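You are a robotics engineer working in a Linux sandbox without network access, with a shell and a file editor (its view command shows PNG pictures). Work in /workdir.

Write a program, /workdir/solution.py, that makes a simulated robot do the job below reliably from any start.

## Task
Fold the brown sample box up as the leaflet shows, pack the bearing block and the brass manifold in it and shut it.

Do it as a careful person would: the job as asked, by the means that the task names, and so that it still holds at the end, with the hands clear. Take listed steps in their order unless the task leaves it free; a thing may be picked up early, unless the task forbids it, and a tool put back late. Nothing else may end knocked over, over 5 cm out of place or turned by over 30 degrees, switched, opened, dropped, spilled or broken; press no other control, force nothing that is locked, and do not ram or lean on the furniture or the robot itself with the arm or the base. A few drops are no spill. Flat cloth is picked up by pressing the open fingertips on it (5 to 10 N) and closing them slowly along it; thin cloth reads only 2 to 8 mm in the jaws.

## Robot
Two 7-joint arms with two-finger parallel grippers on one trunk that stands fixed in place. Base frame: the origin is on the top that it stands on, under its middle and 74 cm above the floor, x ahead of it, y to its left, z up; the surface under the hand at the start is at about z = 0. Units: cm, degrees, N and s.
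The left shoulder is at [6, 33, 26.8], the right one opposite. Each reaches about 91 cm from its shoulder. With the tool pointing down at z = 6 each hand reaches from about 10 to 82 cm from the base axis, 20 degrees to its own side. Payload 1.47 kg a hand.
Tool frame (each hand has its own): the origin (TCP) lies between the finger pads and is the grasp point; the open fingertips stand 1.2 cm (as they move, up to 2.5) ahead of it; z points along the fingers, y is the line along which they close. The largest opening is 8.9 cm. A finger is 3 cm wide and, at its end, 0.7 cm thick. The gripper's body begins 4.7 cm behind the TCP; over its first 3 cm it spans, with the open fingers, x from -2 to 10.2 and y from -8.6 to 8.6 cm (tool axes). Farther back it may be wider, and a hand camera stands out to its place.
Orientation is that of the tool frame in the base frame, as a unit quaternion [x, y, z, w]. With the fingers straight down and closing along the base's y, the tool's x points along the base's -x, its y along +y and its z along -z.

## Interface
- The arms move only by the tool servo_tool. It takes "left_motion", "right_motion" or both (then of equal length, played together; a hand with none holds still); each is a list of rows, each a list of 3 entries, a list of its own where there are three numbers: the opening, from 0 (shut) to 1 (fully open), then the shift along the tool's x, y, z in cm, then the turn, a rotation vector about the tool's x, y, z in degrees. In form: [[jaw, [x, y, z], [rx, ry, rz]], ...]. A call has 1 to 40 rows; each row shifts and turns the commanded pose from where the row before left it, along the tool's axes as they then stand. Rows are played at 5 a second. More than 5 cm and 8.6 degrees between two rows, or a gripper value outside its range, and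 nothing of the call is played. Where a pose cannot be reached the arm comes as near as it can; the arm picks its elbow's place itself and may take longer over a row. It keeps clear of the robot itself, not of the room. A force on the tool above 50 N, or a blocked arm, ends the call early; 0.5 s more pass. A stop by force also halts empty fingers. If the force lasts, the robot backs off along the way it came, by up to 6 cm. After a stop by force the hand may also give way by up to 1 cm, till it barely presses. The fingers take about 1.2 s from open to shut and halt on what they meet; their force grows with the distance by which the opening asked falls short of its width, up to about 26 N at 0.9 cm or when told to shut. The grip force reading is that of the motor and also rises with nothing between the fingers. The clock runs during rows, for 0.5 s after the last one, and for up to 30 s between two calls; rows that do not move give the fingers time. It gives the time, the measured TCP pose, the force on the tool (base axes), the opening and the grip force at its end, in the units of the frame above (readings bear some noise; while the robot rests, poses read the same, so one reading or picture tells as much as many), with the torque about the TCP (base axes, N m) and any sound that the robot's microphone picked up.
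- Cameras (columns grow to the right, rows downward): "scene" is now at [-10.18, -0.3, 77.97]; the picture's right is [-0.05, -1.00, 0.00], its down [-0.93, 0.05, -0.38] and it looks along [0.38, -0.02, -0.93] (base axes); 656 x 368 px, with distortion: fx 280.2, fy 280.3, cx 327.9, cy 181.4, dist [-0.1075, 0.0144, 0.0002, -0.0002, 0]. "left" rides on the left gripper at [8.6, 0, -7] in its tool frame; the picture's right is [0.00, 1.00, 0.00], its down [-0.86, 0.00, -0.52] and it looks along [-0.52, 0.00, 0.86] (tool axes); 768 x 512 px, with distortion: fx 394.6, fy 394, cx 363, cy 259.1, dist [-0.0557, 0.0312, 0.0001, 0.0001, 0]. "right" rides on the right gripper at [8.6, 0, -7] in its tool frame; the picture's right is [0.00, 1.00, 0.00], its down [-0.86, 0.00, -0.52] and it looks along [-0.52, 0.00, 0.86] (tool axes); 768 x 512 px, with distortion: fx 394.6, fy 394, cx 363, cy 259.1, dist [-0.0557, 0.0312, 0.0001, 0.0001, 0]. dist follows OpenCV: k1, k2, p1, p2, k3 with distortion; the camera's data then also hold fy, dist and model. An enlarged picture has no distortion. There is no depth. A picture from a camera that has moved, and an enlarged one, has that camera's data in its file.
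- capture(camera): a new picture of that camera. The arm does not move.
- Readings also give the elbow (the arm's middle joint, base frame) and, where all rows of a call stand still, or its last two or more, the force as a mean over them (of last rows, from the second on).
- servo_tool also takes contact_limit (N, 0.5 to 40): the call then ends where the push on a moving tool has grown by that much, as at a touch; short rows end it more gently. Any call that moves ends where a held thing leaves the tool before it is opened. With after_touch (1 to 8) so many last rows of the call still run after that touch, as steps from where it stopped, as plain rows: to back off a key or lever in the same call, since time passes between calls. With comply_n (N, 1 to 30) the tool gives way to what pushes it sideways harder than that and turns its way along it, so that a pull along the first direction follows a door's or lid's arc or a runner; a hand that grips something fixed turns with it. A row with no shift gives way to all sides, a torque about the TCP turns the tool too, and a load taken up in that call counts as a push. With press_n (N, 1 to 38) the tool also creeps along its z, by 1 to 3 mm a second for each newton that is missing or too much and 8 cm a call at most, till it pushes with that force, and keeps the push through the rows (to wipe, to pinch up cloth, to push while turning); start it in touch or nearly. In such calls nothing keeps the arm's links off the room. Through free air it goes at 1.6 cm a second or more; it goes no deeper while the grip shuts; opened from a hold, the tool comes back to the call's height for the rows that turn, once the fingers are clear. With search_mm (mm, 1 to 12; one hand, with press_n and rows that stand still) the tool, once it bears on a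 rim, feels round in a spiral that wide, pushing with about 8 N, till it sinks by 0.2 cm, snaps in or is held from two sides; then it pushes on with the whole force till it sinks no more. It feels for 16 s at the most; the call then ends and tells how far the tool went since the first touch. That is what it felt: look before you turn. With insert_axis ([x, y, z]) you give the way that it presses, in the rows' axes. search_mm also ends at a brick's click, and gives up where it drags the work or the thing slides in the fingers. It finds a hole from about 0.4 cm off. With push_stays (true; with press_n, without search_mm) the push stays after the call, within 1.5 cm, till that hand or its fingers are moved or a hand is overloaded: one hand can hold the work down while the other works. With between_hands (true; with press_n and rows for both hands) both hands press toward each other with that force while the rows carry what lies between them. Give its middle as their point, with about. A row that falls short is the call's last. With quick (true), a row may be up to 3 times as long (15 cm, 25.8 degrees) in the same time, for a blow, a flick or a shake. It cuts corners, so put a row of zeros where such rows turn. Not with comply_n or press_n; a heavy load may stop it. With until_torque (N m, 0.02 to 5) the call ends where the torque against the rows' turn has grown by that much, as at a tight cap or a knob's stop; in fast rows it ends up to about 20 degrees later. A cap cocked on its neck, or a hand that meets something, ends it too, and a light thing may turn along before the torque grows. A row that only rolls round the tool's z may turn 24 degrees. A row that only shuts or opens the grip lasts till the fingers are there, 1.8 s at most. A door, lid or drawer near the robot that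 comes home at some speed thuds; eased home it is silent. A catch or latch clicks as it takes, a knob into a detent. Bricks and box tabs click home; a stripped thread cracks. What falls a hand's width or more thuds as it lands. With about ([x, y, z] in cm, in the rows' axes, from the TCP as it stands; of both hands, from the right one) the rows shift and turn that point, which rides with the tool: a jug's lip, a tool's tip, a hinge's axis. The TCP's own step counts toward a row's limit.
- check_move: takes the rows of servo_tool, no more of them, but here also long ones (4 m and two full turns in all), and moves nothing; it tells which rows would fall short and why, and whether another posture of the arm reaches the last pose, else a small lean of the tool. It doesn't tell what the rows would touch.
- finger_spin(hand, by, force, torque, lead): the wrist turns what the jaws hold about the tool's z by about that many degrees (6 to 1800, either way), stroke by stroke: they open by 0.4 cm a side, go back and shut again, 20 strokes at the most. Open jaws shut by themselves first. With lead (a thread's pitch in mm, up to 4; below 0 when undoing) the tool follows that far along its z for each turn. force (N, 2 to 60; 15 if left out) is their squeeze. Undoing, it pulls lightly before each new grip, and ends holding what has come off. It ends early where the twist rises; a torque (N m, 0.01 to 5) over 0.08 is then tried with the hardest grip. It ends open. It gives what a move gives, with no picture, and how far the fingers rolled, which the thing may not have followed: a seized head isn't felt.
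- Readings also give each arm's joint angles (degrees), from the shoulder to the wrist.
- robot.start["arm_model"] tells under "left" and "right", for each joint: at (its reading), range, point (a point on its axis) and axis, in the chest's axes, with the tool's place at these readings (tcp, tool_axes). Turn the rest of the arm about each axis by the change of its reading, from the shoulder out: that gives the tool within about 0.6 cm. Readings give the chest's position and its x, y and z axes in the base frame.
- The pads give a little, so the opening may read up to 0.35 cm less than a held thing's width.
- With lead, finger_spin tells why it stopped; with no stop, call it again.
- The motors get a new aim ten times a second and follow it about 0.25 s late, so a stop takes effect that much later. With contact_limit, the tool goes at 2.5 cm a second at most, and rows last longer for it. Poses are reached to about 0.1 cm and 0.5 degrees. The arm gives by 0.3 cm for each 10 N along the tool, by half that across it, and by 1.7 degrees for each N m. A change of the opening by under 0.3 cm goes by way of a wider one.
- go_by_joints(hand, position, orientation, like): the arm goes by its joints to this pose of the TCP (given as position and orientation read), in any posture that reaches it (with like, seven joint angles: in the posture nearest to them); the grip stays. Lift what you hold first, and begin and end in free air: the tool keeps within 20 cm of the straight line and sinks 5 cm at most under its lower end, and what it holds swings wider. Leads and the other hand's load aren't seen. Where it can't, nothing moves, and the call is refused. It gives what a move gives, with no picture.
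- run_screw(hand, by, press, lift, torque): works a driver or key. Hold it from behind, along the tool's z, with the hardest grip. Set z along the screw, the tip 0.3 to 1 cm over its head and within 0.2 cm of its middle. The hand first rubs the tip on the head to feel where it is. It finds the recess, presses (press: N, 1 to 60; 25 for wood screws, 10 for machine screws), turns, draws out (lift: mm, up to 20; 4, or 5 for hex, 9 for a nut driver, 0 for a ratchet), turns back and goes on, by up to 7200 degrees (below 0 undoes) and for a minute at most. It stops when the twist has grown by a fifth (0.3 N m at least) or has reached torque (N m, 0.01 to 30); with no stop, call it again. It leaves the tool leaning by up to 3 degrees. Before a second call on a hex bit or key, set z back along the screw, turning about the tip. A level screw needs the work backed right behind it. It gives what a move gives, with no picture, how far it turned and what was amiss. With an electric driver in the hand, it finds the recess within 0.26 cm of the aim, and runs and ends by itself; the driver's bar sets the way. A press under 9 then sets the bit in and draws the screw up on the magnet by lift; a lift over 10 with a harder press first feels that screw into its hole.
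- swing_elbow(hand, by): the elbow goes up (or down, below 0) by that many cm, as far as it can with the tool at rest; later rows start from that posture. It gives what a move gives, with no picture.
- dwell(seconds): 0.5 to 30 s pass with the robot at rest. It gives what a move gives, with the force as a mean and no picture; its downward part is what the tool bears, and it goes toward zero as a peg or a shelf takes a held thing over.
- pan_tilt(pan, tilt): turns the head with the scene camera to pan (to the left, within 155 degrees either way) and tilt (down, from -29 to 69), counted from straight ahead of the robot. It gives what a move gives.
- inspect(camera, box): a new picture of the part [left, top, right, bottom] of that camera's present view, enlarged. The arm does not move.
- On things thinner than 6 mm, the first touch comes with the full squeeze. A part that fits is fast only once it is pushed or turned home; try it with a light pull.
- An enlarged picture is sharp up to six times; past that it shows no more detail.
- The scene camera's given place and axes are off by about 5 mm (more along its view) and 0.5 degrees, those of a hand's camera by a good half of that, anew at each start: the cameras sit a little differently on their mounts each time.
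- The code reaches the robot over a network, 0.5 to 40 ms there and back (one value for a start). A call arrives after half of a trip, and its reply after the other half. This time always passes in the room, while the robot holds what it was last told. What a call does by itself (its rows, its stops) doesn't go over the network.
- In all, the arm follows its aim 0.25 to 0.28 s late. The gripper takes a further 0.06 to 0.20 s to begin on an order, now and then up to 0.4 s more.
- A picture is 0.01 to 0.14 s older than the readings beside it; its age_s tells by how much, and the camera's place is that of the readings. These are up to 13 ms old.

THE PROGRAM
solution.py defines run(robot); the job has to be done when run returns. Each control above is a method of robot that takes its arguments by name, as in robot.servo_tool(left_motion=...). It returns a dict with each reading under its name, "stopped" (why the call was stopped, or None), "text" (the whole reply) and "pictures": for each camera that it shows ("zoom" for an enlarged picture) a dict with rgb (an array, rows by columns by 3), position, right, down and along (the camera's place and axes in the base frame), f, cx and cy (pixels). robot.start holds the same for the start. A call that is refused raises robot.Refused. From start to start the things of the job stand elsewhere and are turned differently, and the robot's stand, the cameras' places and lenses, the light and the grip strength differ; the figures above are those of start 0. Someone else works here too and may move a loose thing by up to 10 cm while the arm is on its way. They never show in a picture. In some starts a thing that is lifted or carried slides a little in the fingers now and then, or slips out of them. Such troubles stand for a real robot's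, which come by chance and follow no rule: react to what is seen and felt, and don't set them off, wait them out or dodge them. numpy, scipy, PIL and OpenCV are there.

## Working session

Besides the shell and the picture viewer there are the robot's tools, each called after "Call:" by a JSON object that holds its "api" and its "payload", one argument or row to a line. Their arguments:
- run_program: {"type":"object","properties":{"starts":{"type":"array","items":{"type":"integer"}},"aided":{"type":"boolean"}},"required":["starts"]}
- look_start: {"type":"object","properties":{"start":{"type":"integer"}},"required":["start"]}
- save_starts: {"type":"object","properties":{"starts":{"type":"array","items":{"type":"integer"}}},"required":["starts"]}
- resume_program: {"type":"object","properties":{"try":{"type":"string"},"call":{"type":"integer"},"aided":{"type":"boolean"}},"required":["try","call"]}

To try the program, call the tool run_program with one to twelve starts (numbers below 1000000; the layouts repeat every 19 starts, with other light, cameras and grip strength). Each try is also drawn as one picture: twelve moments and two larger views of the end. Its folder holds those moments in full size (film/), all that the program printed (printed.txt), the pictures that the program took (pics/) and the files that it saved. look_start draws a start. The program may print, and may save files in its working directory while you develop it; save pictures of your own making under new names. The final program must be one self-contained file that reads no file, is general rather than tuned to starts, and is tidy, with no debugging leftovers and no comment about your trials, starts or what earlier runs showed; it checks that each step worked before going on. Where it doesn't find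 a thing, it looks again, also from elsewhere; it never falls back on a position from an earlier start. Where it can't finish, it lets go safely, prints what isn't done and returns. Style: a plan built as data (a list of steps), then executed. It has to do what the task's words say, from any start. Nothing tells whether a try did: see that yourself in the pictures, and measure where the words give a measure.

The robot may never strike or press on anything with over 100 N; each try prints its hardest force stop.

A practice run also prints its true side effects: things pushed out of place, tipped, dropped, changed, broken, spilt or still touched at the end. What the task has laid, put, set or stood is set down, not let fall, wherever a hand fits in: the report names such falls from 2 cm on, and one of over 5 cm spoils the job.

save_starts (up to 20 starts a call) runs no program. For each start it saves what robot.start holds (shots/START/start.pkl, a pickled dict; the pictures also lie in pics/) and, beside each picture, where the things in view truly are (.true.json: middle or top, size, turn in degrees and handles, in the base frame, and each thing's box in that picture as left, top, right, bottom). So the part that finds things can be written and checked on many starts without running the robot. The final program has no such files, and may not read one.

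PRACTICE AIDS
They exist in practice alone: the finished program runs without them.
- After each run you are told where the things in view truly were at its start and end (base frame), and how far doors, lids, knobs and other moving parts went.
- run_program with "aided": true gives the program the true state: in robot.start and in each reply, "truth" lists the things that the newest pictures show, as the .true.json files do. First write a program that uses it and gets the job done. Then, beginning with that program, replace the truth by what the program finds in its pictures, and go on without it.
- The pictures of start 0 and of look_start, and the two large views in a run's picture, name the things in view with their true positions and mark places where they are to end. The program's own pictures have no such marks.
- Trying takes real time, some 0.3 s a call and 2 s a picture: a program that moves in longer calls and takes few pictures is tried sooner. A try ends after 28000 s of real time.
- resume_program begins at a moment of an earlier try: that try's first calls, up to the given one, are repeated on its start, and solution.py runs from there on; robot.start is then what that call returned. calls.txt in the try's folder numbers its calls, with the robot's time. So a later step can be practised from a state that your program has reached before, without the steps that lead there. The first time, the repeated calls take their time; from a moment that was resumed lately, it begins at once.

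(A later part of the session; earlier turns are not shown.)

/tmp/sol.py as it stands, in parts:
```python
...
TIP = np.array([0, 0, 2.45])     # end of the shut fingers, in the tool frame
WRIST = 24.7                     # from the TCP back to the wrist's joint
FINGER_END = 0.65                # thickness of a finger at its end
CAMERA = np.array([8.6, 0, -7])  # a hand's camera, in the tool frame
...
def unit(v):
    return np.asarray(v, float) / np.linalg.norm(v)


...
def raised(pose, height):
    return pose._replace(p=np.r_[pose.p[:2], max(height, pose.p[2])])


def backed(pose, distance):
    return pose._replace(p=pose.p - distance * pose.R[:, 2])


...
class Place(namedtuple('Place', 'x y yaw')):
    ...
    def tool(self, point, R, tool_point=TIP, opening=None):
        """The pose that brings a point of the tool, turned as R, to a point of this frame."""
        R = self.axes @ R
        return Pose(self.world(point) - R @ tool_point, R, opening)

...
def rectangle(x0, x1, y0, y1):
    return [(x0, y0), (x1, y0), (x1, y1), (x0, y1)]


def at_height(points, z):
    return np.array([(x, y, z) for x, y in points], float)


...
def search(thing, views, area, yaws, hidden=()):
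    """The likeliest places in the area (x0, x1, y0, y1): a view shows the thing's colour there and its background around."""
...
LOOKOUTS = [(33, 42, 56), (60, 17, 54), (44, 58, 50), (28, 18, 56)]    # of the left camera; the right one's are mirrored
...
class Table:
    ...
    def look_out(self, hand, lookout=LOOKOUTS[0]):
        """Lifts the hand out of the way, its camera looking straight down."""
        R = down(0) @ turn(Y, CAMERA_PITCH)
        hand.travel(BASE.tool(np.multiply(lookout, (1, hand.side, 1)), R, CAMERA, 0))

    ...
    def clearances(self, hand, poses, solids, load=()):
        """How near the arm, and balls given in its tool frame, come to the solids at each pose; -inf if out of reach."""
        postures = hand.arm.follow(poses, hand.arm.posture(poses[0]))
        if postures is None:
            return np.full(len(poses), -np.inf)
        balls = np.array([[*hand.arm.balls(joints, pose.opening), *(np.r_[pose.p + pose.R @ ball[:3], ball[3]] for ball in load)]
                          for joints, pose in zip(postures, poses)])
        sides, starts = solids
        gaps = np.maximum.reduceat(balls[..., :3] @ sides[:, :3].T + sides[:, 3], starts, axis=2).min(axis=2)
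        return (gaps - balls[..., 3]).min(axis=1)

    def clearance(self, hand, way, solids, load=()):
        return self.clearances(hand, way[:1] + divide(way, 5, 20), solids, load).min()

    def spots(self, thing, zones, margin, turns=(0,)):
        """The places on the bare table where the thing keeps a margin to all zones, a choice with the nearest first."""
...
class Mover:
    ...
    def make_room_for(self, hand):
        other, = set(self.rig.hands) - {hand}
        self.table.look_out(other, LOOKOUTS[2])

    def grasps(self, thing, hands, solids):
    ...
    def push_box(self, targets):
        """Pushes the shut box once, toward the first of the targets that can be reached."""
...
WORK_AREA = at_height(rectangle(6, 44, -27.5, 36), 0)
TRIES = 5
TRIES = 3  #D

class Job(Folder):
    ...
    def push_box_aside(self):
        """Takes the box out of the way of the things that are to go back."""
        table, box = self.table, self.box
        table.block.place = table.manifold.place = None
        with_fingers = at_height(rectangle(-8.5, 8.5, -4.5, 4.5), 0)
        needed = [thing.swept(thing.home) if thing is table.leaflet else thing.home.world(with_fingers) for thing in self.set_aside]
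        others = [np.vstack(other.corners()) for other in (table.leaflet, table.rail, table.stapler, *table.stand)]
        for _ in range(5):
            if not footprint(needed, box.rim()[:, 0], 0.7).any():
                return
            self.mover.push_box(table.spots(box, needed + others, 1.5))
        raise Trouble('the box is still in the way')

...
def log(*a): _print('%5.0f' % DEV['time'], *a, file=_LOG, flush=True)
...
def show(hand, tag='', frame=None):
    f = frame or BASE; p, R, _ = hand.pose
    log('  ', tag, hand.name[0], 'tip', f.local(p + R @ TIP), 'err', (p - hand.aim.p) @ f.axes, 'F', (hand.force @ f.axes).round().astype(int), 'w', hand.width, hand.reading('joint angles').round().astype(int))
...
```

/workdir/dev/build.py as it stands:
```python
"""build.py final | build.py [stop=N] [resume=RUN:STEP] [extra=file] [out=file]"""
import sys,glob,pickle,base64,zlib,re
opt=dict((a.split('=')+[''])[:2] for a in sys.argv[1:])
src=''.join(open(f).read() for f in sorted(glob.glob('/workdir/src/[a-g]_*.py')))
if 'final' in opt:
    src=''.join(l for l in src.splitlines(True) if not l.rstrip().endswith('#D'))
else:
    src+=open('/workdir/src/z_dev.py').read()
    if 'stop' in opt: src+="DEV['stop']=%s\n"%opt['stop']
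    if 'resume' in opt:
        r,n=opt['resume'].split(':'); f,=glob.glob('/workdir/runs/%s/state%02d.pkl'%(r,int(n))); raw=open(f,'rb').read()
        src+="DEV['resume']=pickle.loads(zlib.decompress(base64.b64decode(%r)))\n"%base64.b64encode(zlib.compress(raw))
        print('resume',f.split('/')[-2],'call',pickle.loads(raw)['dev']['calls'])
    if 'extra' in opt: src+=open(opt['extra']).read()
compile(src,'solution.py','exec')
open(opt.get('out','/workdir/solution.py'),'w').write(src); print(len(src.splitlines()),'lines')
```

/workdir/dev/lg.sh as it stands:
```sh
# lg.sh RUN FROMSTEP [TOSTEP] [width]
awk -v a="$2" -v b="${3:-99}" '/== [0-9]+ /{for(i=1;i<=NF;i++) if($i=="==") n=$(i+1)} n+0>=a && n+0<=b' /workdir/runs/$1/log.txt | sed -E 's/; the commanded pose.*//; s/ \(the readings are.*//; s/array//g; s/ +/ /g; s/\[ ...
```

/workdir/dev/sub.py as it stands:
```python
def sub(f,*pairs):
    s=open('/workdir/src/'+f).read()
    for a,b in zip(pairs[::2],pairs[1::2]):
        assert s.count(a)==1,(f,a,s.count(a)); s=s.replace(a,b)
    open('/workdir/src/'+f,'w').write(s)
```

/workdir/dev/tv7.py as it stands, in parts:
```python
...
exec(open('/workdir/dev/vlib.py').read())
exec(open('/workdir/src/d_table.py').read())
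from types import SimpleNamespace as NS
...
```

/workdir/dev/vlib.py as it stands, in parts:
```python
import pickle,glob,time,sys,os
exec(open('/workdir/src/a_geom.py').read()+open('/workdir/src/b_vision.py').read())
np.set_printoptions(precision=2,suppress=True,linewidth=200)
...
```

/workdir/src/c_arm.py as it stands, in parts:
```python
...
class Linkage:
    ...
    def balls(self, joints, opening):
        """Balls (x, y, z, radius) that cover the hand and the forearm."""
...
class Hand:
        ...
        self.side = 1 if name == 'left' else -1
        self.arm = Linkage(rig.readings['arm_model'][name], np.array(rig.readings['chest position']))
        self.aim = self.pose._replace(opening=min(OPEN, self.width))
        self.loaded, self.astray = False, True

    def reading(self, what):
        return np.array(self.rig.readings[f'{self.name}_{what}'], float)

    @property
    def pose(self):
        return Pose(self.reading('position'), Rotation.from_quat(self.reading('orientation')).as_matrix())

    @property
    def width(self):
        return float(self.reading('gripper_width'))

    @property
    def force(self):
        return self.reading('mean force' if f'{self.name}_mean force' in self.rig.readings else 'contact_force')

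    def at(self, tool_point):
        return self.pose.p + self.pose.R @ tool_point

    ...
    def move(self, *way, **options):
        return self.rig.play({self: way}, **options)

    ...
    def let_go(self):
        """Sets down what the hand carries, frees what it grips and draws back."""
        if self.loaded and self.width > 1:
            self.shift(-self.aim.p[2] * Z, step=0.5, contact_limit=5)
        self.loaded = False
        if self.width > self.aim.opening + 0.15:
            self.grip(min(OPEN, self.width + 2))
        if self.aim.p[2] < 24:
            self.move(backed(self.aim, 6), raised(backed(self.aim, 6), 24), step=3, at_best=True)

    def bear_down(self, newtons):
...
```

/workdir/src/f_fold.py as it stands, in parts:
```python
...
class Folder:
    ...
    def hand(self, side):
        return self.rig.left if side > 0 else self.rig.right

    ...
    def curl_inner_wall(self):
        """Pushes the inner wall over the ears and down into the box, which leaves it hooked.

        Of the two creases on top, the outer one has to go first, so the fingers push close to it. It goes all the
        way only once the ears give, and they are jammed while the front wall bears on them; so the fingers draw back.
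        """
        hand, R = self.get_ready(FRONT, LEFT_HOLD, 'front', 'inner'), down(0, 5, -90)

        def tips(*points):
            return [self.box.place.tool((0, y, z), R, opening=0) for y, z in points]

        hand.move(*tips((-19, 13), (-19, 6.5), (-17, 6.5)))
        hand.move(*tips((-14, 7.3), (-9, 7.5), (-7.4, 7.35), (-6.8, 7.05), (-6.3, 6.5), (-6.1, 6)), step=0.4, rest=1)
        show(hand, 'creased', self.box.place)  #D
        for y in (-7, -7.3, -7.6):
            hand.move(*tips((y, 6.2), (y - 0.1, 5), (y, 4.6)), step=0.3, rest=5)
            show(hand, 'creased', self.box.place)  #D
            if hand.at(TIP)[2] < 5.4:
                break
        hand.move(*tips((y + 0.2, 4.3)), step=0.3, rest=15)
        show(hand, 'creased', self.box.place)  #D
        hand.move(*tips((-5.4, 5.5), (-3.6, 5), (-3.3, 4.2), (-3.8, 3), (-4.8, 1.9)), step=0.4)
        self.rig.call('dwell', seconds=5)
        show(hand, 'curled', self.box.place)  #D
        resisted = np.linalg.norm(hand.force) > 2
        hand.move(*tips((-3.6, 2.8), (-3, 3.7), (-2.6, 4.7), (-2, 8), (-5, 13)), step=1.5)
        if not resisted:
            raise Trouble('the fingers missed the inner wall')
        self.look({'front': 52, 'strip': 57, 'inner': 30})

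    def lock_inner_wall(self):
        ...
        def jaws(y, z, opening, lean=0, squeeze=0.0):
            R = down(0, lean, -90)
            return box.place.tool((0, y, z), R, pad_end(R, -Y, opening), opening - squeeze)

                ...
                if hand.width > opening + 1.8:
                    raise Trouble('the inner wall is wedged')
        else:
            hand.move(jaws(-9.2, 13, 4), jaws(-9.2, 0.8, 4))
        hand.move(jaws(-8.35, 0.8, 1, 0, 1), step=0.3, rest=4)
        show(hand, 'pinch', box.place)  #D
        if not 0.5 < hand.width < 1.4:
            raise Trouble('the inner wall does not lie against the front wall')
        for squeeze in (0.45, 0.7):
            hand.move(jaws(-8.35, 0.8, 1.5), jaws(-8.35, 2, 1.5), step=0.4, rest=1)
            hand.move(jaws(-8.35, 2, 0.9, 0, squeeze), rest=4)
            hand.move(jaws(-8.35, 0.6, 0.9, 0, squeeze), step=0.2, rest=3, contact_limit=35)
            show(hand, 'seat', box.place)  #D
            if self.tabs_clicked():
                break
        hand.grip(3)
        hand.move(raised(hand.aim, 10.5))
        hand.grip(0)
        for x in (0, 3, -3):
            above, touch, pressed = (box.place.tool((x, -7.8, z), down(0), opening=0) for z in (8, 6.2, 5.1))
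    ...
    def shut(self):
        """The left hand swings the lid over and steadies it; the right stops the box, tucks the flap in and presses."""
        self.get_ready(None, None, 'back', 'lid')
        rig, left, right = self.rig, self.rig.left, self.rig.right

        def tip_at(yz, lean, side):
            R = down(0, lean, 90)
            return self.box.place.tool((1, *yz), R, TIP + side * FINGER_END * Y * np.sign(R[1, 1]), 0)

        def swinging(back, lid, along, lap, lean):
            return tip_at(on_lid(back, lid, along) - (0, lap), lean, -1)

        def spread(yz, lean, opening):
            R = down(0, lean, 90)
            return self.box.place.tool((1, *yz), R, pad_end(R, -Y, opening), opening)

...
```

```bash
cd /workdir; sh dev/lg.sh 086_start22 23 25 170 | grep -v 'bear \|elbow'; grep -h "leaflet (" runs/086_start22/log.txt | head -3; echo; sh dev/lg.sh 086_start48 3 4 170 | grep -v 'bear \|elbow' | head -30; sh dev/lg.sh 086_start32 2 3 170 | head -14
```

```text
 1011 == 23 push the box aside call 560 real 1615
 1011 push right [14. -16. 2.31] [-1. -0.04 0.] [0. 0. -1.]
 1012 by joints left [32. -40. 9. 128. 6. 92. 131.] [-53. -28. 5. 125. 28. 64. -57.]
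 1019 by joints right [-27. -51. 6. 133. 5. 98. 65.] [31. -21. -1. 115. -0. 87. -152.]
 1031 <135> box (13.8 -16.7 1.6) err 0.02 0.20 -0.4 l=92 sh 1.00
 1031 == 24 put back what was moved call 570 real 1653
 1031 slide left [-2. 20. 13.14] [-0.17 -0.94 -0.3] [-0.47 0.34 -0.81] [33.99 -2.05 4.41]
 1033 by joints right [40. -43. 2. 129. 2. 94. -141.] [-53. -28. 5. 125. 28. 64. -57.]
 1044 <136> leaflet (50.6 -2.2 -1.0) err 0.27 -0.45 -1.0 sh 1.00
 1052 >> stopped in row 1 (left hand): F changed by as much as was asked
 1055 <137> leaflet (36.4 -1.7 2.9) err 0.38 -0.16 -1.1 sh 1.00
 1055 TROUBLE the leaflet did not go along
 1055 l tip [20.53 39.2 14.99] err [-0.07 -0.03 -0.17] F [0 0 -1] w 5.46 [-52 3 24 148 52 89 56]
 1055 r tip [26.61 -42.01 37.46] err [0. 0. 0.] F [0 0 0] w 0.0 [-54 -28 6 125 29 64 -57]
 1057 slide left [-2. 20. 13.14] [-0.17 -0.94 -0.3] [-0.47 0.34 -0.81] [33.99 -2.05 4.41]
 1061 <138> leaflet (36.4 -1.7 3.0) err 0.38 -0.17 -1.0 sh 1.00
 1070 <139> leaflet (34.9 -1.9 4.2) err 0.43 -0.18 -0.8 sh 1.00
 1075 == 25 take the hands away call 596 real 1714
 1079 PRINT The box is folded, packed and shut.
 1079 END call 599 real 1717
   23   <5> leaflet (34.0 -2.0 4.4)   
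   36   <6> leaflet (34.0 -2.1 4.5) err 0.39 -0.15 -1.5  sh 1.00
   48   <7> leaflet (50.5 -2.2 -0.9) err 0.27 -0.43 -0.9  sh 1.00

 131 == 3 lay the blank out call 75 real 193
 131 drag [('left', (0, 27, 0), ([-0.2, 0.1, -1.])), ('right', (10.8, -10, 0), ([0., 0., -1.]))] [21.31 -7.99 1.36]
 140 <16> box (15.7 -13.5 1.9) err 0.38 0.10 -0.1 sh 1.00
 145 pressed l tip [14.78 13.43 0.51] err [-0.01 -0.06 0.42] F [-4 5 19] w 0.0 [14 -24 53 170 44 42 27]
 145 pressed r tip [26.87 -23.16 0.25] err [0.06 -0.02 0.3] F [-2 -3 10] w 0.0 [-2 -22 38 176 32 25 4]
 146 >> stopped in row 3 (right hand): F changed by as much as was asked
 146 dragged l tip [15.08 13.43 0.57] err [0. 0. 0.] F [0 0 1] w 0.0 [14 -23 53 170 43 42 26]
 146 dragged r tip [27.25 -22.79 0.26] err [0. 0. 0.] F [0 -2 6] w 0.0 [-2 -21 39 175 32 25 4]
 148 <19> box (16.0 -13.3 2.1) err 0.36 0.07 0.1 sh 1.00
 148 drag [('left', (0, 27, 0), ([-0.2, 0. , -1.])), ('right', (10.8, -10, 0), ([0., 0., -1.]))] [21.92 -7.48 0.97]
 151 pressed l tip [14.93 13.69 0.53] err [-0.03 0.03 0.44] F [-6 3 19] w 0.0 [14 -24 52 170 44 43 26]
 151 pressed r tip [27.12 -23.03 0.24] err [0. -0.1 0.29] F [-5 -4 20] w 0.0 [-2 -21 38 175 31 25 4]
 153 >> stopped in row 9 (right hand): F passed its limit at 50 N
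 153 dragged l tip [16.79 15.11 0.61] err [0. 0. 0.] F [-1 0 3] w 0.0 [11 -24 49 171 41 42 22]
 153 dragged r tip [28.59 -21.53 0.28] err [0. 0. 0.] F [0 -2 5] w 0.0 [-6 -17 41 171 27 24 8]
 155 <22> box (17.5 -12.0 1.5) err 0.28 0.04 0.5 sh 1.00
 155 drag [('left', (0, 27, 0), ([-0.2, 0. , -1.])), ('right', (10.8, -10, 0), ([0., 0., -1.]))] [23.45 -6.03 0.58]
 158 pressed l tip [16.72 15.13 0.54] err [-0.04 0.09 0.45] F [-5 4 19] w 0.0 [11 -23 49 171 41 42 23]
 158 pressed r tip [28.54 -21.65 0.27] err [-0.01 0.04 0.32] F [-3 -2 9] w 0.0 [-6 -17 41 172 27 24 8]
 159 >> stopped in row 3 (right hand): F changed by as much as was asked
 159 dragged l tip [16.94 15.2 0.58] err [0. 0. 0.] F [-1 2 4] w 0.0 [11 -23 49 171 41 42 22]
 159 dragged r tip [28.79 -21.39 0.29] err [0. 0. 0.] F [-1 0 1] w 0.0 [-6 -16 42 171 26 24 9]
 160 <25> box (17.9 -11.8 1.7) err 0.28 0.01 0.7 sh 1.00
 160 drag [('left', (0, 27, 0), ([-0.2, 0. , -1.])), ('right', (10.8, -10, 0), ([0., 0., -1.]))] [23.75 -5.81 0.61]
 164 pressed l tip [16.92 15.21 0.54] err [-0.14 0.01 0.44] F [-5 4 16] w 0.0 [11 -23 48 171 41 42 22]
 164 pressed r tip [29.02 -21.52 0.28] err [0.04 -0.06 0.33] F [-4 -3 10] w 0.0 [-5 -15 39 171 25 23 9]
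 168 >> stopped in row 21 (right hand): F passed its limit at 50 N
 168 dragged l tip [22.4 19.74 0.59] err [0. 0. 0.] F [-1 0 2] w 0.0 [0 -19 41 170 30 39 12]
 168 dragged r tip [33.83 -16.59 0.3] err [0. 0. 0.] F [-1 0 1] w 0.0 [-15 -2 46 159 4 22 27]
 170 <28> box (22.6 -7.4 -0.1) err 0.22 0.00 -0.1 sh 1.00
 54 == 2 clear the work area call 34 real 78
 60 <8> stapler (39.4 -30.7 76.9) err -0.12 0.29 -0.1 sh 1.00
 60 carry stapler 0 right [42. -34. 32.36] [6, 6, 6, 6] z [0. 0. -1.]
 71 >> stopped in row 9 (right hand): F changed by as much as was asked
 71 set r tip [42. -33.95 0.3] err [0. 0. 0.] F [0 0 -3] w 3.8 [-10 4 8 152 -1 24 -33]
 74 <9> stapler (41.8 -34.0 32.8) err 0.21 0.18 -0.2 sh 1.00
 83 <10> manifold (25.9 28.8 33.5) err -0.22 -0.18 0.5 sh 1.00
 83 carry manifold 0 left [32. 42. 33.38] [7, 7, 7, 7, 7, 7, 7] z [-0.22 -0.14 -0.97]
 88 TROUBLE the manifold is not in the fingers
 88 l tip [13.14 29.76 0.57] err [0.03 0.09 -0.06] F [0 0 0] w 0.0 [-22 -19 31 171 30 41 15]
 88 r tip [18.64 -58.24 37.43] err [0.09 -0.12 -0.03] F [0 0 0] w 0.0 [-20 -30 -21 126 11 58 -43]
 95 <13> manifold (33.2 30.9 32.4) err 0.19 -0.04 1.4 
 101 <14> manifold (32.9 30.8 31.0) err -0.10 -0.11 0.0 sh 1.00
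 101 carry manifold 0 left [34. 42. 32.42] [6, 6, 6, 6, 6] z [0. 0. -1.]
```

```bash
cd /workdir; python - <<'E'
import glob,re,collections
C=collections.defaultdict(lambda:[0,0,0])
for f in glob.glob('runs/0[78][689]_*/log.txt'):
    L=open(f).read().split('\n'); cur=None
    for l in L:
        if '  drag [' in l: cur=dict(re.findall(r"\('(\w+)', \(([^)]*)\)",l)); stops={}
        elif cur and '>> stopped' in l and 'hand)' in l and 'left the tool' not in l:
            h=re.search(r'\((\w+) hand',l).group(1); stops[h]=2 if 'limit at' in l else 1
        elif cur and 'dragged' in l:
            for h,p in cur.items():
                C[h,p][0]+=1
                if h in stops: C[h,p][stops[h]]+=1
            cur=None
for k,v in sorted(C.items()): print(k,v)
E
grep -l "limit at" runs/0[78][689]_*/log.txt | wc -l; for f in runs/0[78][689]_*/log.txt; do awk '/== [0-9]+ /{n=$3} /limit at/{print FILENAME, "s" n, $7}' $f; done
```

```text
('left', '0, 12.3, 0') [12, 2, 0]
('left', '0, 21, 0') [16, 0, 0]
('left', '0, 27, 0') [94, 2, 0]
('left', '10.8, -5, 0') [3, 0, 0]
('left', '10.8, 5, 0') [4, 0, 0]
('left', '6, 11.5, 0') [5, 2, 0]
('left', '6.5, 22, 0') [9, 0, 0]
('left', '9.5, 23, 0') [3, 0, 0]
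('right', '0, -12.3, 0') [55, 1, 0]
('right', '0, -16, 0') [13, 3, 0]
('right', '0, 12.3, 0') [44, 0, 3]
('right', '10.8, -10, 0') [11, 2, 2]
('right', '10.8, -5, 0') [2, 0, 0]
('right', '10.8, 0, 0') [1, 0, 0]
('right', '10.8, 5, 0') [7, 1, 0]
('right', '4.5, -16, 0') [4, 0, 0]
('right', '6, 11.5, 0') [7, 0, 4]
9
runs/078_start26/log.txt s4 (right
runs/078_start26/log.txt s4 (right
runs/078_start33/log.txt s3 (right
runs/078_start43/log.txt s4 (right
runs/078_start43/log.txt s4 (right
runs/079_start26/log.txt s22 (right
runs/079_start26/log.txt s22 (right
runs/079_start26/log.txt s22 (right
runs/079_start26/log.txt s22 (right
runs/079_start26/log.txt s22 (right
runs/079_start26/log.txt s22 (right
runs/079_start31/log.txt s3 (right
runs/079_start31/log.txt s4 (right
runs/079_start31/log.txt s4 (right
runs/079_start37/log.txt s3 (right
runs/079_start37/log.txt s3 (right
runs/079_start37/log.txt s3 (right
runs/086_start34/log.txt s3 (right
runs/086_start34/log.txt s3 (right
runs/086_start44/log.txt s14 stopped
runs/086_start48/log.txt s3 (right
runs/086_start48/log.txt s3 (right
```

```bash
cd /workdir; cat > /tmp/ed.py <<'E'
exec(open('dev/sub.py').read())
sub('f_fold.py','''        for y in (-7, -7.3, -7.6):
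            hand.move(*tips((y, 6.2), (y - 0.1, 5), (y, 4.6)), step=0.3, rest=5)
            show(hand, 'creased', self.box.place)  #D
            if hand.at(TIP)[2] < 5.4:
                break
        hand.move(*tips((y + 0.2, 4.3)), step=0.3, rest=15)
''','''        for y, low_enough in ((-7, 5.5), (-7.3, 5.7), (-7.6, 5.8)):
            hand.move(*tips((y, 6.2), (y - 0.1, 5), (y, 4.6)), step=0.3, rest=5)
            show(hand, 'creased', self.box.place)  #D
            if hand.at(TIP)[2] < low_enough:
                break
        hand.move(*tips((y + 0.25, hand.at(TIP)[2] - 0.95)), step=0.3, rest=15)
''','''        for squeeze in (0.45, 0.7):
''','''        for squeeze, newtons in ((0.4, 20), (0.7, 32)):
''','''hand.move(jaws(-8.35, 0.6, 0.9, 0, squeeze), step=0.2, rest=3, contact_limit=35)''','''hand.move(jaws(-8.35, 0.7, 0.9, 0, squeeze), step=0.15, rest=3, contact_limit=newtons)''',
'''        rig, left, right = self.rig, self.rig.left, self.rig.right

''','''        rig, left, right = self.rig, self.rig.left, self.rig.right
        x = np.clip(27.4 - self.box.place.x, 1, 3.5)

''','''self.box.place.tool((1, *yz), R, TIP''','''self.box.place.tool((x, *yz), R, TIP''','''self.box.place.tool((1, *yz), R, pad_end''','''self.box.place.tool((x, *yz), R, pad_end''')
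sub('d_table.py','''        gaps = np.maximum.reduceat(balls[..., :3] @ sides[:, :3].T + sides[:, 3], starts, axis=2).min(axis=2)
        return (gaps - balls[..., 3]).min(axis=1)
''','''        gaps = np.maximum.reduceat(balls[..., :3] @ sides[:, :3].T + sides[:, 3], starts, axis=2).min(axis=2)
        off_shoulder = balls[..., :3] - hand.other.arm.shoulder
        off_shoulder[..., 2] -= off_shoulder[..., 2].clip(0, 20)
        return (np.minimum(gaps, np.linalg.norm(off_shoulder, axis=2) - SHOULDER) - balls[..., 3]).min(axis=1)
''')
sub('a_geom.py','''FINGER_END = 0.65 ''','''SHOULDER = 13                    # room that an arm needs round its shoulder and upper arm
FINGER_END = 0.65 ''')
sub('c_arm.py','''    @property
    def pose(self):
''','''    @property
    def other(self):
        return self.rig.right if self is self.rig.left else self.rig.left

    @property
    def pose(self):
''','''        if self.aim.p[2] < 24:
            self.move(backed(self.aim, 6), raised(backed(self.aim, 6), 24), step=3, at_best=True)
''','''        if self.aim.p[2] < 24 and self.move(backed(self.aim, 6), raised(backed(self.aim, 6), 24), step=3, at_best=True):
            into_the_open = unit((self.arm.foot + 40 * X - self.aim.p) * (1, 1, 0))
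            self.move(raised(self.aim._replace(p=self.aim.p + 14 * into_the_open), 24), step=3, at_best=True)
''')
sub('e_moves.py','''        other, = set(self.rig.hands) - {hand}
        self.table.look_out(other, LOOKOUTS[2])
''','''        self.table.look_out(hand.other, LOOKOUTS[2])
''')
E
python /tmp/ed.py; python dev/build.py out=/tmp/sol.py; (python dev/dry.py 6 0 1 2 5 9 > /tmp/d6.txt &  python dev/dry.py 7 10 11 14 16 > /tmp/d7.txt; wait); cat /tmp/d6.txt /tmp/d7.txt | grep -v "UNREACHED\|^   \(4\|5\|9\|10\|11\|12\|15\|16\|17\|18\) "; for n in 6 7 0 1 2 5 9 10 11 14 16; do grep -h " push \(left\|right\)\|tight" /tmp/dry/log$n.txt | cut -c1-100 | sed "s/^/$n: /"; done
```

```text
1827 lines
--- layout 6
The box is folded, packed and shut.
sim 841 s, cpu 23 s
   3 lay the blank out l-q4 0.6
   7 fold in the far front ear r-rail 0.3
   21 pack the manifold l-bearing block 0.8
   22 shut the box r-rail 1.0 r-q4 0.7
   23 push the box aside r-q4 0.7
   unreached in steps [4, 9, 17, 21, 23]
--- layout 0
The box is folded, packed and shut.
sim 810 s, cpu 12 s
   2 clear the work area l-q4 0.9
   3 lay the blank out l-q4 1.2
   21 pack the manifold l-bearing block 0.8
   22 shut the box r-q4 0.7
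   unreached in steps [4, 9, 17]
--- layout 1
The box is folded, packed and shut.
sim 866 s, cpu 12 s
   2 clear the work area l-q4 0.7
   3 lay the blank out l-post 1.1 l-q4 0.8 r-q4 0.7
   21 pack the manifold l-bearing block 0.8
   22 shut the box r-q4 0.7
   23 push the box aside r-q4 1.0
   unreached in steps [4, 5, 9, 17]
--- layout 2
The box is folded, packed and shut.
sim 775 s, cpu 11 s
   3 lay the blank out l-q4 1.0 r-leaflet 1.0
   21 pack the manifold l-bearing block 0.8
   22 shut the box r-q4 0.7
   unreached in steps [4, 9, 17]
--- layout 5
The box is folded, packed and shut.
sim 797 s, cpu 13 s
   3 lay the blank out l-q4 0.9
   21 pack the manifold l-bearing block 0.8
   22 shut the box r-q4 0.7
   unreached in steps [4, 9, 17]
--- layout 9
The box is folded, packed and shut.
sim 779 s, cpu 12 s
   0 look over the table l-q7 1.1
   20 pack the bearing block r-stapler 0.9
   21 pack the manifold l-bearing block 0.8
   22 shut the box r-q4 0.7
   unreached in steps [4, 9, 17]
--- layout 7
The box is folded, packed and shut.
sim 851 s, cpu 20 s
   3 lay the blank out l-q4 0.6
   7 fold in the far front ear r-rail 0.0
   21 pack the manifold l-bearing block 0.8
   22 shut the box r-rail 1.0 r-q4 0.7
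   23 push the box aside r-q4 0.8
   unreached in steps [3, 4, 9, 17, 21]
--- layout 10
The box is folded, packed and shut.
sim 813 s, cpu 14 s
   1 move the leaflet away r-rail 0.1
   3 lay the blank out r-q4 0.8
   21 pack the manifold l-bearing block 0.8
   22 shut the box r-q4 0.7
   unreached in steps [4, 9, 17]
--- layout 11
The box is folded, packed and shut.
sim 856 s, cpu 12 s
   3 lay the blank out l-q4 0.6 r-leaflet -0.0 r-post 1.1 r-q4 0.9
   21 pack the manifold l-bearing block 0.8 l-q7 1.2
   22 shut the box r-q4 0.7
   unreached in steps [4, 5, 9, 17]
--- layout 14
The box is folded, packed and shut.
sim 800 s, cpu 29 s
   1 move the leaflet away r-leaflet 1.0 r-rail 1.0
   3 lay the blank out l-post 1.2
   21 pack the manifold l-bearing block 0.8
   22 shut the box r-q4 0.7
   unreached in steps [4, 9, 17]
--- layout 16
The box is folded, packed and shut.
sim 887 s, cpu 13 s
   3 lay the blank out l-leaflet 0.5
   20 pack the bearing block r-stapler 0.9
   21 pack the manifold l-bearing block 0.8 l-q4 1.0
   22 shut the box r-q4 0.7
   unreached in steps [4, 5, 9, 17]
6:   768    push right [ 26. -14.  -0.] [-0.   -0.98  0.21] [-0.   -0.21 -0.98]
6:   780    push right [  0. -14.  -0.] [-0.97  0.    0.26] [-0.26  0.   -0.97]
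7:   772    push right [26.  4.  0.] [-0.   -0.98  0.21] [-0.   -0.21 -0.98]
7:   787    push left [18.  4.  0.] [-1. -0.  0.] [ 0.  0. -1.]
0:   758    push right [ 18. -16.  -0.] [-1. -0.  0.] [ 0.  0. -1.]
1:   822    push right [ 12. -16.   0.] [-1. -0.  0.] [ 0.  0. -1.]
2:   735    push right [ 24. -16.  -0.] [-1.  0.  0.] [ 0.  0. -1.]
5:   743    push right [ 22. -16.  -0.] [-1. -0.  0.] [ 0.  0. -1.]
9:   726    push right [ 22. -16.   0.] [-1. -0.  0.] [ 0.  0. -1.]
10:    24    tight 0.10 to carry the bearing block
10:    32    tight 0.10 to carry the bearing block
10:   757    push right [ 18. -16.  -0.] [-1. -0.  0.] [ 0.  0. -1.]
11:   815    push right [ 18. -16.  -0.] [-1. -0.  0.] [ 0.  0. -1.]
14:    24    tight 0.34 to carry the bearing block
14:    31    tight 0.34 to carry the bearing block
14:   756    push right [ 14. -16.   0.] [-1.  0.  0.] [ 0.  0. -1.]
16:   831    push right [ 16. -16.   0.] [-1.  0.  0.] [ 0.  0. -1.]
```

```bash
cd /workdir; cat > /tmp/ed.py <<'E'
exec(open('dev/sub.py').read())
sub('g_job.py','''            self.mover.push_box(table.spots(box, needed + others, 1.5))
''','''            self.mover.push_box(table.spots(box, [*needed, *others, BEHIND], 1.5))
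''','''TRIES = 5
''','''BEHIND = at_height(rectangle(-30, 0, -90, 90), 0)
TRIES = 5
''')
E
python /tmp/ed.py; python dev/build.py out=/tmp/sol.py; (python dev/dry.py 6 1 -v > /tmp/d6.txt &  python dev/dry.py 7 10 -v > /tmp/d7.txt; wait); cat /tmp/d6.txt /tmp/d7.txt | grep -v "^   \(4\|5\|9\|10\|11\|12\|15\|16\|17\|18\) \|UNREACHED (4"; for n in 6 7 1; do grep -h " push \(left\|right\)\|tight" /tmp/dry/log$n.txt | cut -c1-100 | sed "s/^/$n: /"; done; sh dev/lg.sh 086_start45 21 22 200 | grep -v "bear \|elbow"; sh dev/lg.sh 086_start48 1 2 200 | grep -v "bear \|elbow"
```

```text
1828 lines
--- layout 6
The box is folded, packed and shut.
sim 848 s, cpu 25 s
   3 lay the blank out l-q4 0.6
   7 fold in the far front ear r-rail 0.3[[13,-11,3]]
   21 pack the manifold l-bearing block 0.8
   22 shut the box r-rail 1.0 r-q4 0.7
   23 push the box aside r-q4 0.7
   unreached in steps [4, 9, 17, 21]
--- layout 1
The box is folded, packed and shut.
sim 866 s, cpu 11 s
   2 clear the work area l-q4 0.7
   3 lay the blank out l-post 1.1 l-q4 0.8 r-q4 0.7
   21 pack the manifold l-bearing block 0.8
   22 shut the box r-q4 0.7
   23 push the box aside r-q4 1.0
   unreached in steps [4, 5, 9, 17]
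--- layout 7
The box is folded, packed and shut.
sim 851 s, cpu 21 s
   3 lay the blank out l-q4 0.6
   7 fold in the far front ear r-rail 0.0[[13,-11,3]]
   21 pack the manifold l-bearing block 0.8
   22 shut the box r-rail 1.0 r-q4 0.7
   23 push the box aside r-q4 0.8
   UNREACHED (3, 'left', [26.0, 24.0, 2.0], [22.0, -19.0, 2.0, 178.0, 1.0, 21.0, 30.0])
   UNREACHED (3, 'left', [26.0, 24.0, 2.0], [9.0, -20.0, 22.0, 178.0, 20.0, 22.0, 20.0])
   UNREACHED (3, 'left', [26.0, 23.0, 2.0], [10.0, -21.0, 23.0, 178.0, 21.0, 23.0, 22.0])
   unreached in steps [3, 4, 9, 17, 21]
--- layout 10
The box is folded, packed and shut.
sim 813 s, cpu 14 s
   1 move the leaflet away r-rail 0.1[[43,3,3]]
   3 lay the blank out r-q4 0.8
   21 pack the manifold l-bearing block 0.8
   22 shut the box r-q4 0.7
   unreached in steps [4, 9, 17]
6:   768    push right [26. 12. -0.] [-0.   -0.98  0.21] [-0.   -0.21 -0.98]
6:   785    push left [26. 18. -0.] [-0.  1.  0.] [ 0.  0. -1.]
6:   800    push left [26. 20. -0.] [-0.  1.  0.] [ 0.  0. -1.]
7:   772    push right [26.  4.  0.] [-0.   -0.98  0.21] [-0.   -0.21 -0.98]
7:   787    push left [18.  4.  0.] [-1. -0.  0.] [ 0.  0. -1.]
1:   822    push right [ 12. -16.   0.] [-1. -0.  0.] [ 0.  0. -1.]
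 835 == 21 pack the manifold call 442 real 1354
 837 >> left hand out of reach, approached as far as the arm can: row 5 (row 5: the arm is stretched; short by 1.5 cm and 0.0 degrees)
 839 >> left hand out of reach, approached as far as the arm can: row 1 (row 1: the arm is stretched; short by 1.4 cm and 0.0 degrees)
 839 by joints left [69. 48. -4. 23. -6. 127. 155.] [-17. 10. -0. 82. 0. 89. -5.]
 844 <93> manifold (55.7 48.3 11.8) err 0.25 0.04 -0.2 sh 1.00
 844 carry manifold 0 left [22.88 -16.44 91.32] [6, 6, 6, 6, 6, 6, 6, 6, 6, 6, 6, 6, 6, 6, 6, 6, 15, 15, 15, 15, 15, 15, 15, 11, 11, 11, 11, 11, 11, 11, 11, 11, 11, 11, 11, 11, 11] z [0. 0. -1.]
 863 >> stopped in row 20 (left hand): F changed by as much as was asked
 863 set l tip [22.9 -16.46 0.58] err [0. 0. 0.] F [0 1 -2] w 3.21 [55 28 16 116 -13 38 171]
 865 <94> manifold (22.9 -16.6 91.3) err 0.02 0.15 0.3 sh 1.00
 865 == 22 shut the box call 457 real 1396
 877 <96> box (26.4 -16.4 1.4) err -0.02 -0.15 0.4 b=30 l=-3 sh 1.00
 877 <96> box (26.4 -16.4 1.4) err -0.02 -0.15 0.4 sh 1.00
 895 swung l tip [0.97 2.46 8.57] err [-0.04 -0. 0.02] F [-1 1 1] w 0.0 [175 -21 -115 136 -27 17 81]
 895 swung r tip [1.1 -10.91 3.81] err [0.09 0.07 -0.06] F [0 -1 0] w 0.0 [-18 -12 -4 168 48 55 -62]
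 902 [97r] fl=55 l=64 b=90 fbe=90 nbe=90
 906 tucked l tip [0.97 4.05 5.69] err [-0.03 0.06 0.02] F [0 1 0] w 8.87 [175 -28 -127 140 -67 -2 110]
 906 tucked r tip [1. -6.57 6.46] err [0. 0.01 -0.01] F [0 -2 1] w 0.0 [-7 -39 20 175 45 49 -25]
 906 [99r] fl=115 l=72 b=85
 908 lowered l tip [0.99 3.96 5.2] err [-0.01 0.02 0.32] F [-1 2 7] w 8.74 [171 -33 -115 136 -56 18 101]
 908 lowered r tip [0.97 -6.99 6.39] err [-0.04 0.01 -0.14] F [0 -4 -3] w 0.0 [-9 -37 15 175 46 50 -32]
 910 >> stopped in row 4 (left hand): the held thing left the tool
 910 [101r] l=80 fl=93
 916 pressed l tip [0.99 3.98 4.86] err [-0.01 0.03 -0.01] F [0 0 0] w 8.57 [172 -33 -116 136 -56 18 101]
 916 pressed r tip [0.96 -4.88 6.01] err [-0.05 0. 0.09] F [0 1 0] w 0.0 [-6 -38 24 175 50 48 -24]
 931 [103l] fl=88 l=92 b=88
 931 <104> box (26.4 -16.2 1.4) err -0.13 0.29 0.4 b=95 fl=88 l=93 sh 1.00
 931 <104> box (26.4 -16.2 1.4) err -0.13 0.29 0.4 sh 1.00
 29 == 1 move the leaflet away call 23 real 43
 29 leaflet to [55.27 0.4 0.18] 45.70950761849918
 29 tight -0.05 to carry the bearing block
 44 <6> bearing block (59.3 -10.2 -46.6) err -0.05 0.09 -0.6 sh 1.00
 44 tight 0.35 to carry the bearing block
 44 carry bearing block 0 right [58. -34. -46.55] [6, 6, 6, 6, 6, 6, 6, 6, 6, 6] z [-0.24 0.25 -0.94]
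 55 set r tip [55.75 -31.59 0.61] err [-0.03 0.06 0.05] F [1 1 2] w 4.42 [-29 37 28 105 -4 57 -135]
 57 <7> bearing block (58.1 -34.0 -46.4) err 0.03 -0.01 -0.4 sh 1.00
 57 slide left [-2. 20. 13.14] [-0.17 -0.94 -0.3] [-0.47 0.34 -0.81] [55.27 0.4 0.18]
 70 <8> leaflet (41.3 0.4 -4.8) err 0.06 -0.24 0.2 sh 1.00
 80 <9> leaflet (55.2 0.3 -0.7) err -0.03 -0.26 0.3 sh 1.00
 86 == 2 clear the work area call 49 real 114
 92 <10> stapler (39.7 -30.8 76.0) err 0.22 0.19 -1.0 sh 1.00
 92 carry stapler 0 right [42. -34. 31.69] [6, 6, 6, 6] z [0. 0. -1.]
 103 set r tip [41.87 -34.04 0.] err [-0.13 -0.04 -0.13] F [1 0 -1] w 3.79 [-70 12 64 151 -26 26 -15]
 106 <11> stapler (42.0 -34.1 31.3) err 0.25 0.07 -0.7 sh 1.00
 110 by joints right [-146. 26. 153. 116. -11. 88. -22.] [-53. -28. 5. 125. 28. 64. -57.]
 119 <12> manifold (30.6 33.6 73.7) err 0.15 -0.35 -0.3 sh 1.00
 119 carry manifold 0 left [30. 42. 73.16] [6, 6, 6, 6, 6] z [0. 0. -1.]
 128 >> stopped in row 9 (left hand): F changed by as much as was asked
 128 set l tip [29.91 42. 0.17] err [0. 0. 0.] F [0 0 -2] w 3.23 [-49 -15 35 172 23 22 37]
 131 <13> manifold (30.0 42.0 73.0) err 0.02 -0.33 -0.0 sh 1.00
```

```bash
cd /workdir; ls; wc -l src/*; tail -40 /tmp/dry/log6.txt
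```

```text
dev
pics
runs
shots
solution.py
src
start0
v
   179 src/a_geom.py
   295 src/b_vision.py
   240 src/c_arm.py
   146 src/d_table.py
   271 src/e_moves.py
   434 src/f_fold.py
   198 src/g_job.py
    20 src/x1.py
    37 src/x2.py
    65 src/z_dev.py
  1885 total
  578    lifted l tip [ 0.6  -0.    3.37] err [ 0. -0.  0.] F [12  0  0] w 3.9999999999999996 [ 69 -18   0 169 -12  28 170]
  589    bent 152.3 l tip [-4.71 -0.    2.18] err [ 0. -0.  0.] F [ 0  0 30] w 3.9999999999999996 [  61  -11    0  167  -48   22 -164]
  600 == 18 fold the flap cpu 19
  605    touch 0.04 l tip [ 2.05 -0.    0.18] err [ 0. -0.  0.] F [12  0  0] w 3.9999999999999996 [ 42 -12   0 173  17  16  26]
  610    lifted l tip [ 0.63 -0.    3.41] err [ 0. -0.  0.] F [12  0  0] w 3.9999999999999996 [ 42 -20   1 171  11  25  33]
  624    bent 94.3 l tip [-2.24 -0.    3.48] err [-0. -0. -0.] F [ 0  0 30] w 3.9999999999999996 [ 46 -15   0 167  10  24  38]
  631 == 19 set the box on its bottom cpu 19
  638    by joints left [ 42. -38.   1. 127.   1.  91. 133.] [-53. -28.   5. 125.  28.  64. -57.]
  649    tray r tip [8.65 3.58 5.32] err [ 0. -0. -0.] F [ 0  0 30] w 0.3 [ 34  -7   0 154   6  31 -61]
  656    by joints left [-53. -28.   5. 125.  28.  64. -57.] [ 43. -38.   1. 127.   0.  91. 133.]
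  664 == 20 pack the bearing block cpu 19
  672    carry bearing block 0 left [ 29.1 -16.   90. ] [6, 11, 11, 11, 11, 11, 11, 6, 6, 6, 6, 6, 6, 6, 6, 11, 15, 15, 20, 20, 20, 20, 20, 20, 20, 20, 15, 15, 11, 11, 11] z [ 0.    0.34 -0.94]
  687    set l tip [ 29.1  -15.16   0.85] err [0. 0. 0.] F [ 0  0 30] w 4.4 [ 68  42   0  88  -8  69 162]
  689 == 21 pack the manifold cpu 21
  691    by joints left [ 69.  35.  -0.  51.  -8. 113. 157.] [-10.  13.   0.  78.  -0.  89. -51.]
  695    carry manifold 0 left [ 22.5 -16.   90. ] [6, 6, 6, 6, 6, 6, 6, 6, 6, 6, 6, 6, 6, 15, 15, 15, 15, 15, 15, 15, 15, 15, 15, 11, 11, 11, 11, 11, 11, 11, 11, 11, 11, 11] z [ 0.  0. -1.]
  714    set l tip [ 22.5  -16.     0.45] err [-0.  0.  0.] F [ 0  0 30] w 3.2 [ 71  26   0 118   0  36 161]
  716 == 22 shut the box cpu 22
  739    swung l tip [1.4  2.47 8.55] err [ 0.  0. -0.] F [ 0  0 30] w 0.0 [ 65   8   0 136  31  18  37]
  739    swung r tip [  1.4  -10.98   3.87] err [ 0.  0. -0.] F [ 0  0 30] w 0.0 [-21 -14  -1 170  49  55 -62]
  749    tucked l tip [1.4  3.99 5.67] err [0. 0. 0.] F [ 0  0 30] w 8.805868334457205 [ 66  10   1 138  85  13 -15]
  749    tucked r tip [ 1.4  -6.58  6.47] err [ 0.  0. -0.] F [ 0  0 30] w 0.0 [ 10 -39   1 177  31  42 -13]
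  752    lowered l tip [1.4  3.96 4.86] err [0. 0. 0.] F [ 0  0 30] w 8.565160296153012 [ 67  12  -2 138  43  14  25]
  752    lowered r tip [ 1.4  -6.99  6.53] err [ 0.  0. -0.] F [ 0  0 30] w 0.0 [  7 -38  -3 177  34  44 -21]
  758    pressed l tip [1.4  3.96 4.86] err [0. 0. 0.] F [ 0  0 30] w 8.565160296153012 [ 67  12  -2 138  43  14  25]
  758    pressed r tip [ 1.4  -4.89  5.92] err [ 0.  0. -0.] F [ 0  0 30] w 0.0 [ 16 -37   0 177  32  38  -9]
  768 == 23 push the box aside cpu 22
  768    push right [26. 12. -0.] [-0.   -0.98  0.21] [-0.   -0.21 -0.98]
  770    by joints left [ 43. -38.   0. 127.   0.  91. 133.] [-53. -28.   5. 125.  28.  64. -57.]
  785    push left [26. 18. -0.] [-0.  1.  0.] [ 0.  0. -1.]
  786    by joints right [ 64.  -5.   0.  97.  -5.  98. 153.] [-53. -28.   5. 125.  28.  64. -57.]
  790    by joints left [-53. -28.   5. 125.  28.  64. -57.] [ 57. -17.   1. 111.   0.  86. 148.]
  800    push left [26. 20. -0.] [-0.  1.  0.] [ 0.  0. -1.]
  807 == 24 put back what was moved cpu 24
  811    carry stapler 0 left [ 20.21 -14.79  32.86] [6, 6, 6, 6, 6, 6, 6, 6, 6, 6, 6, 6, 6, 6, 6, 6, 6, 6, 6, 6, 6, 6, 6, 6, 6, 6, 6, 6, 6, 6, 6] z [ 0.  0. -1.]
  824    set l tip [ 20.21 -14.79   0.13] err [ 0. -0.  0.] F [ 0  0 30] w 3.4 [ 73  24   0 122   0  34 106]
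  825    slide right [  3.5  -20.    22.67] [-0.35  0.71 -0.61] [0.35 0.71 0.61] [ 46.07   8.73 -42.87]
  827    by joints left [ 73.   5.  -0.  88.   0.  87. 106.] [-53. -28.   5. 125.  28.  64. -57.]
  846 == 25 take the hands away cpu 25
  848 END call 350 real 25
```

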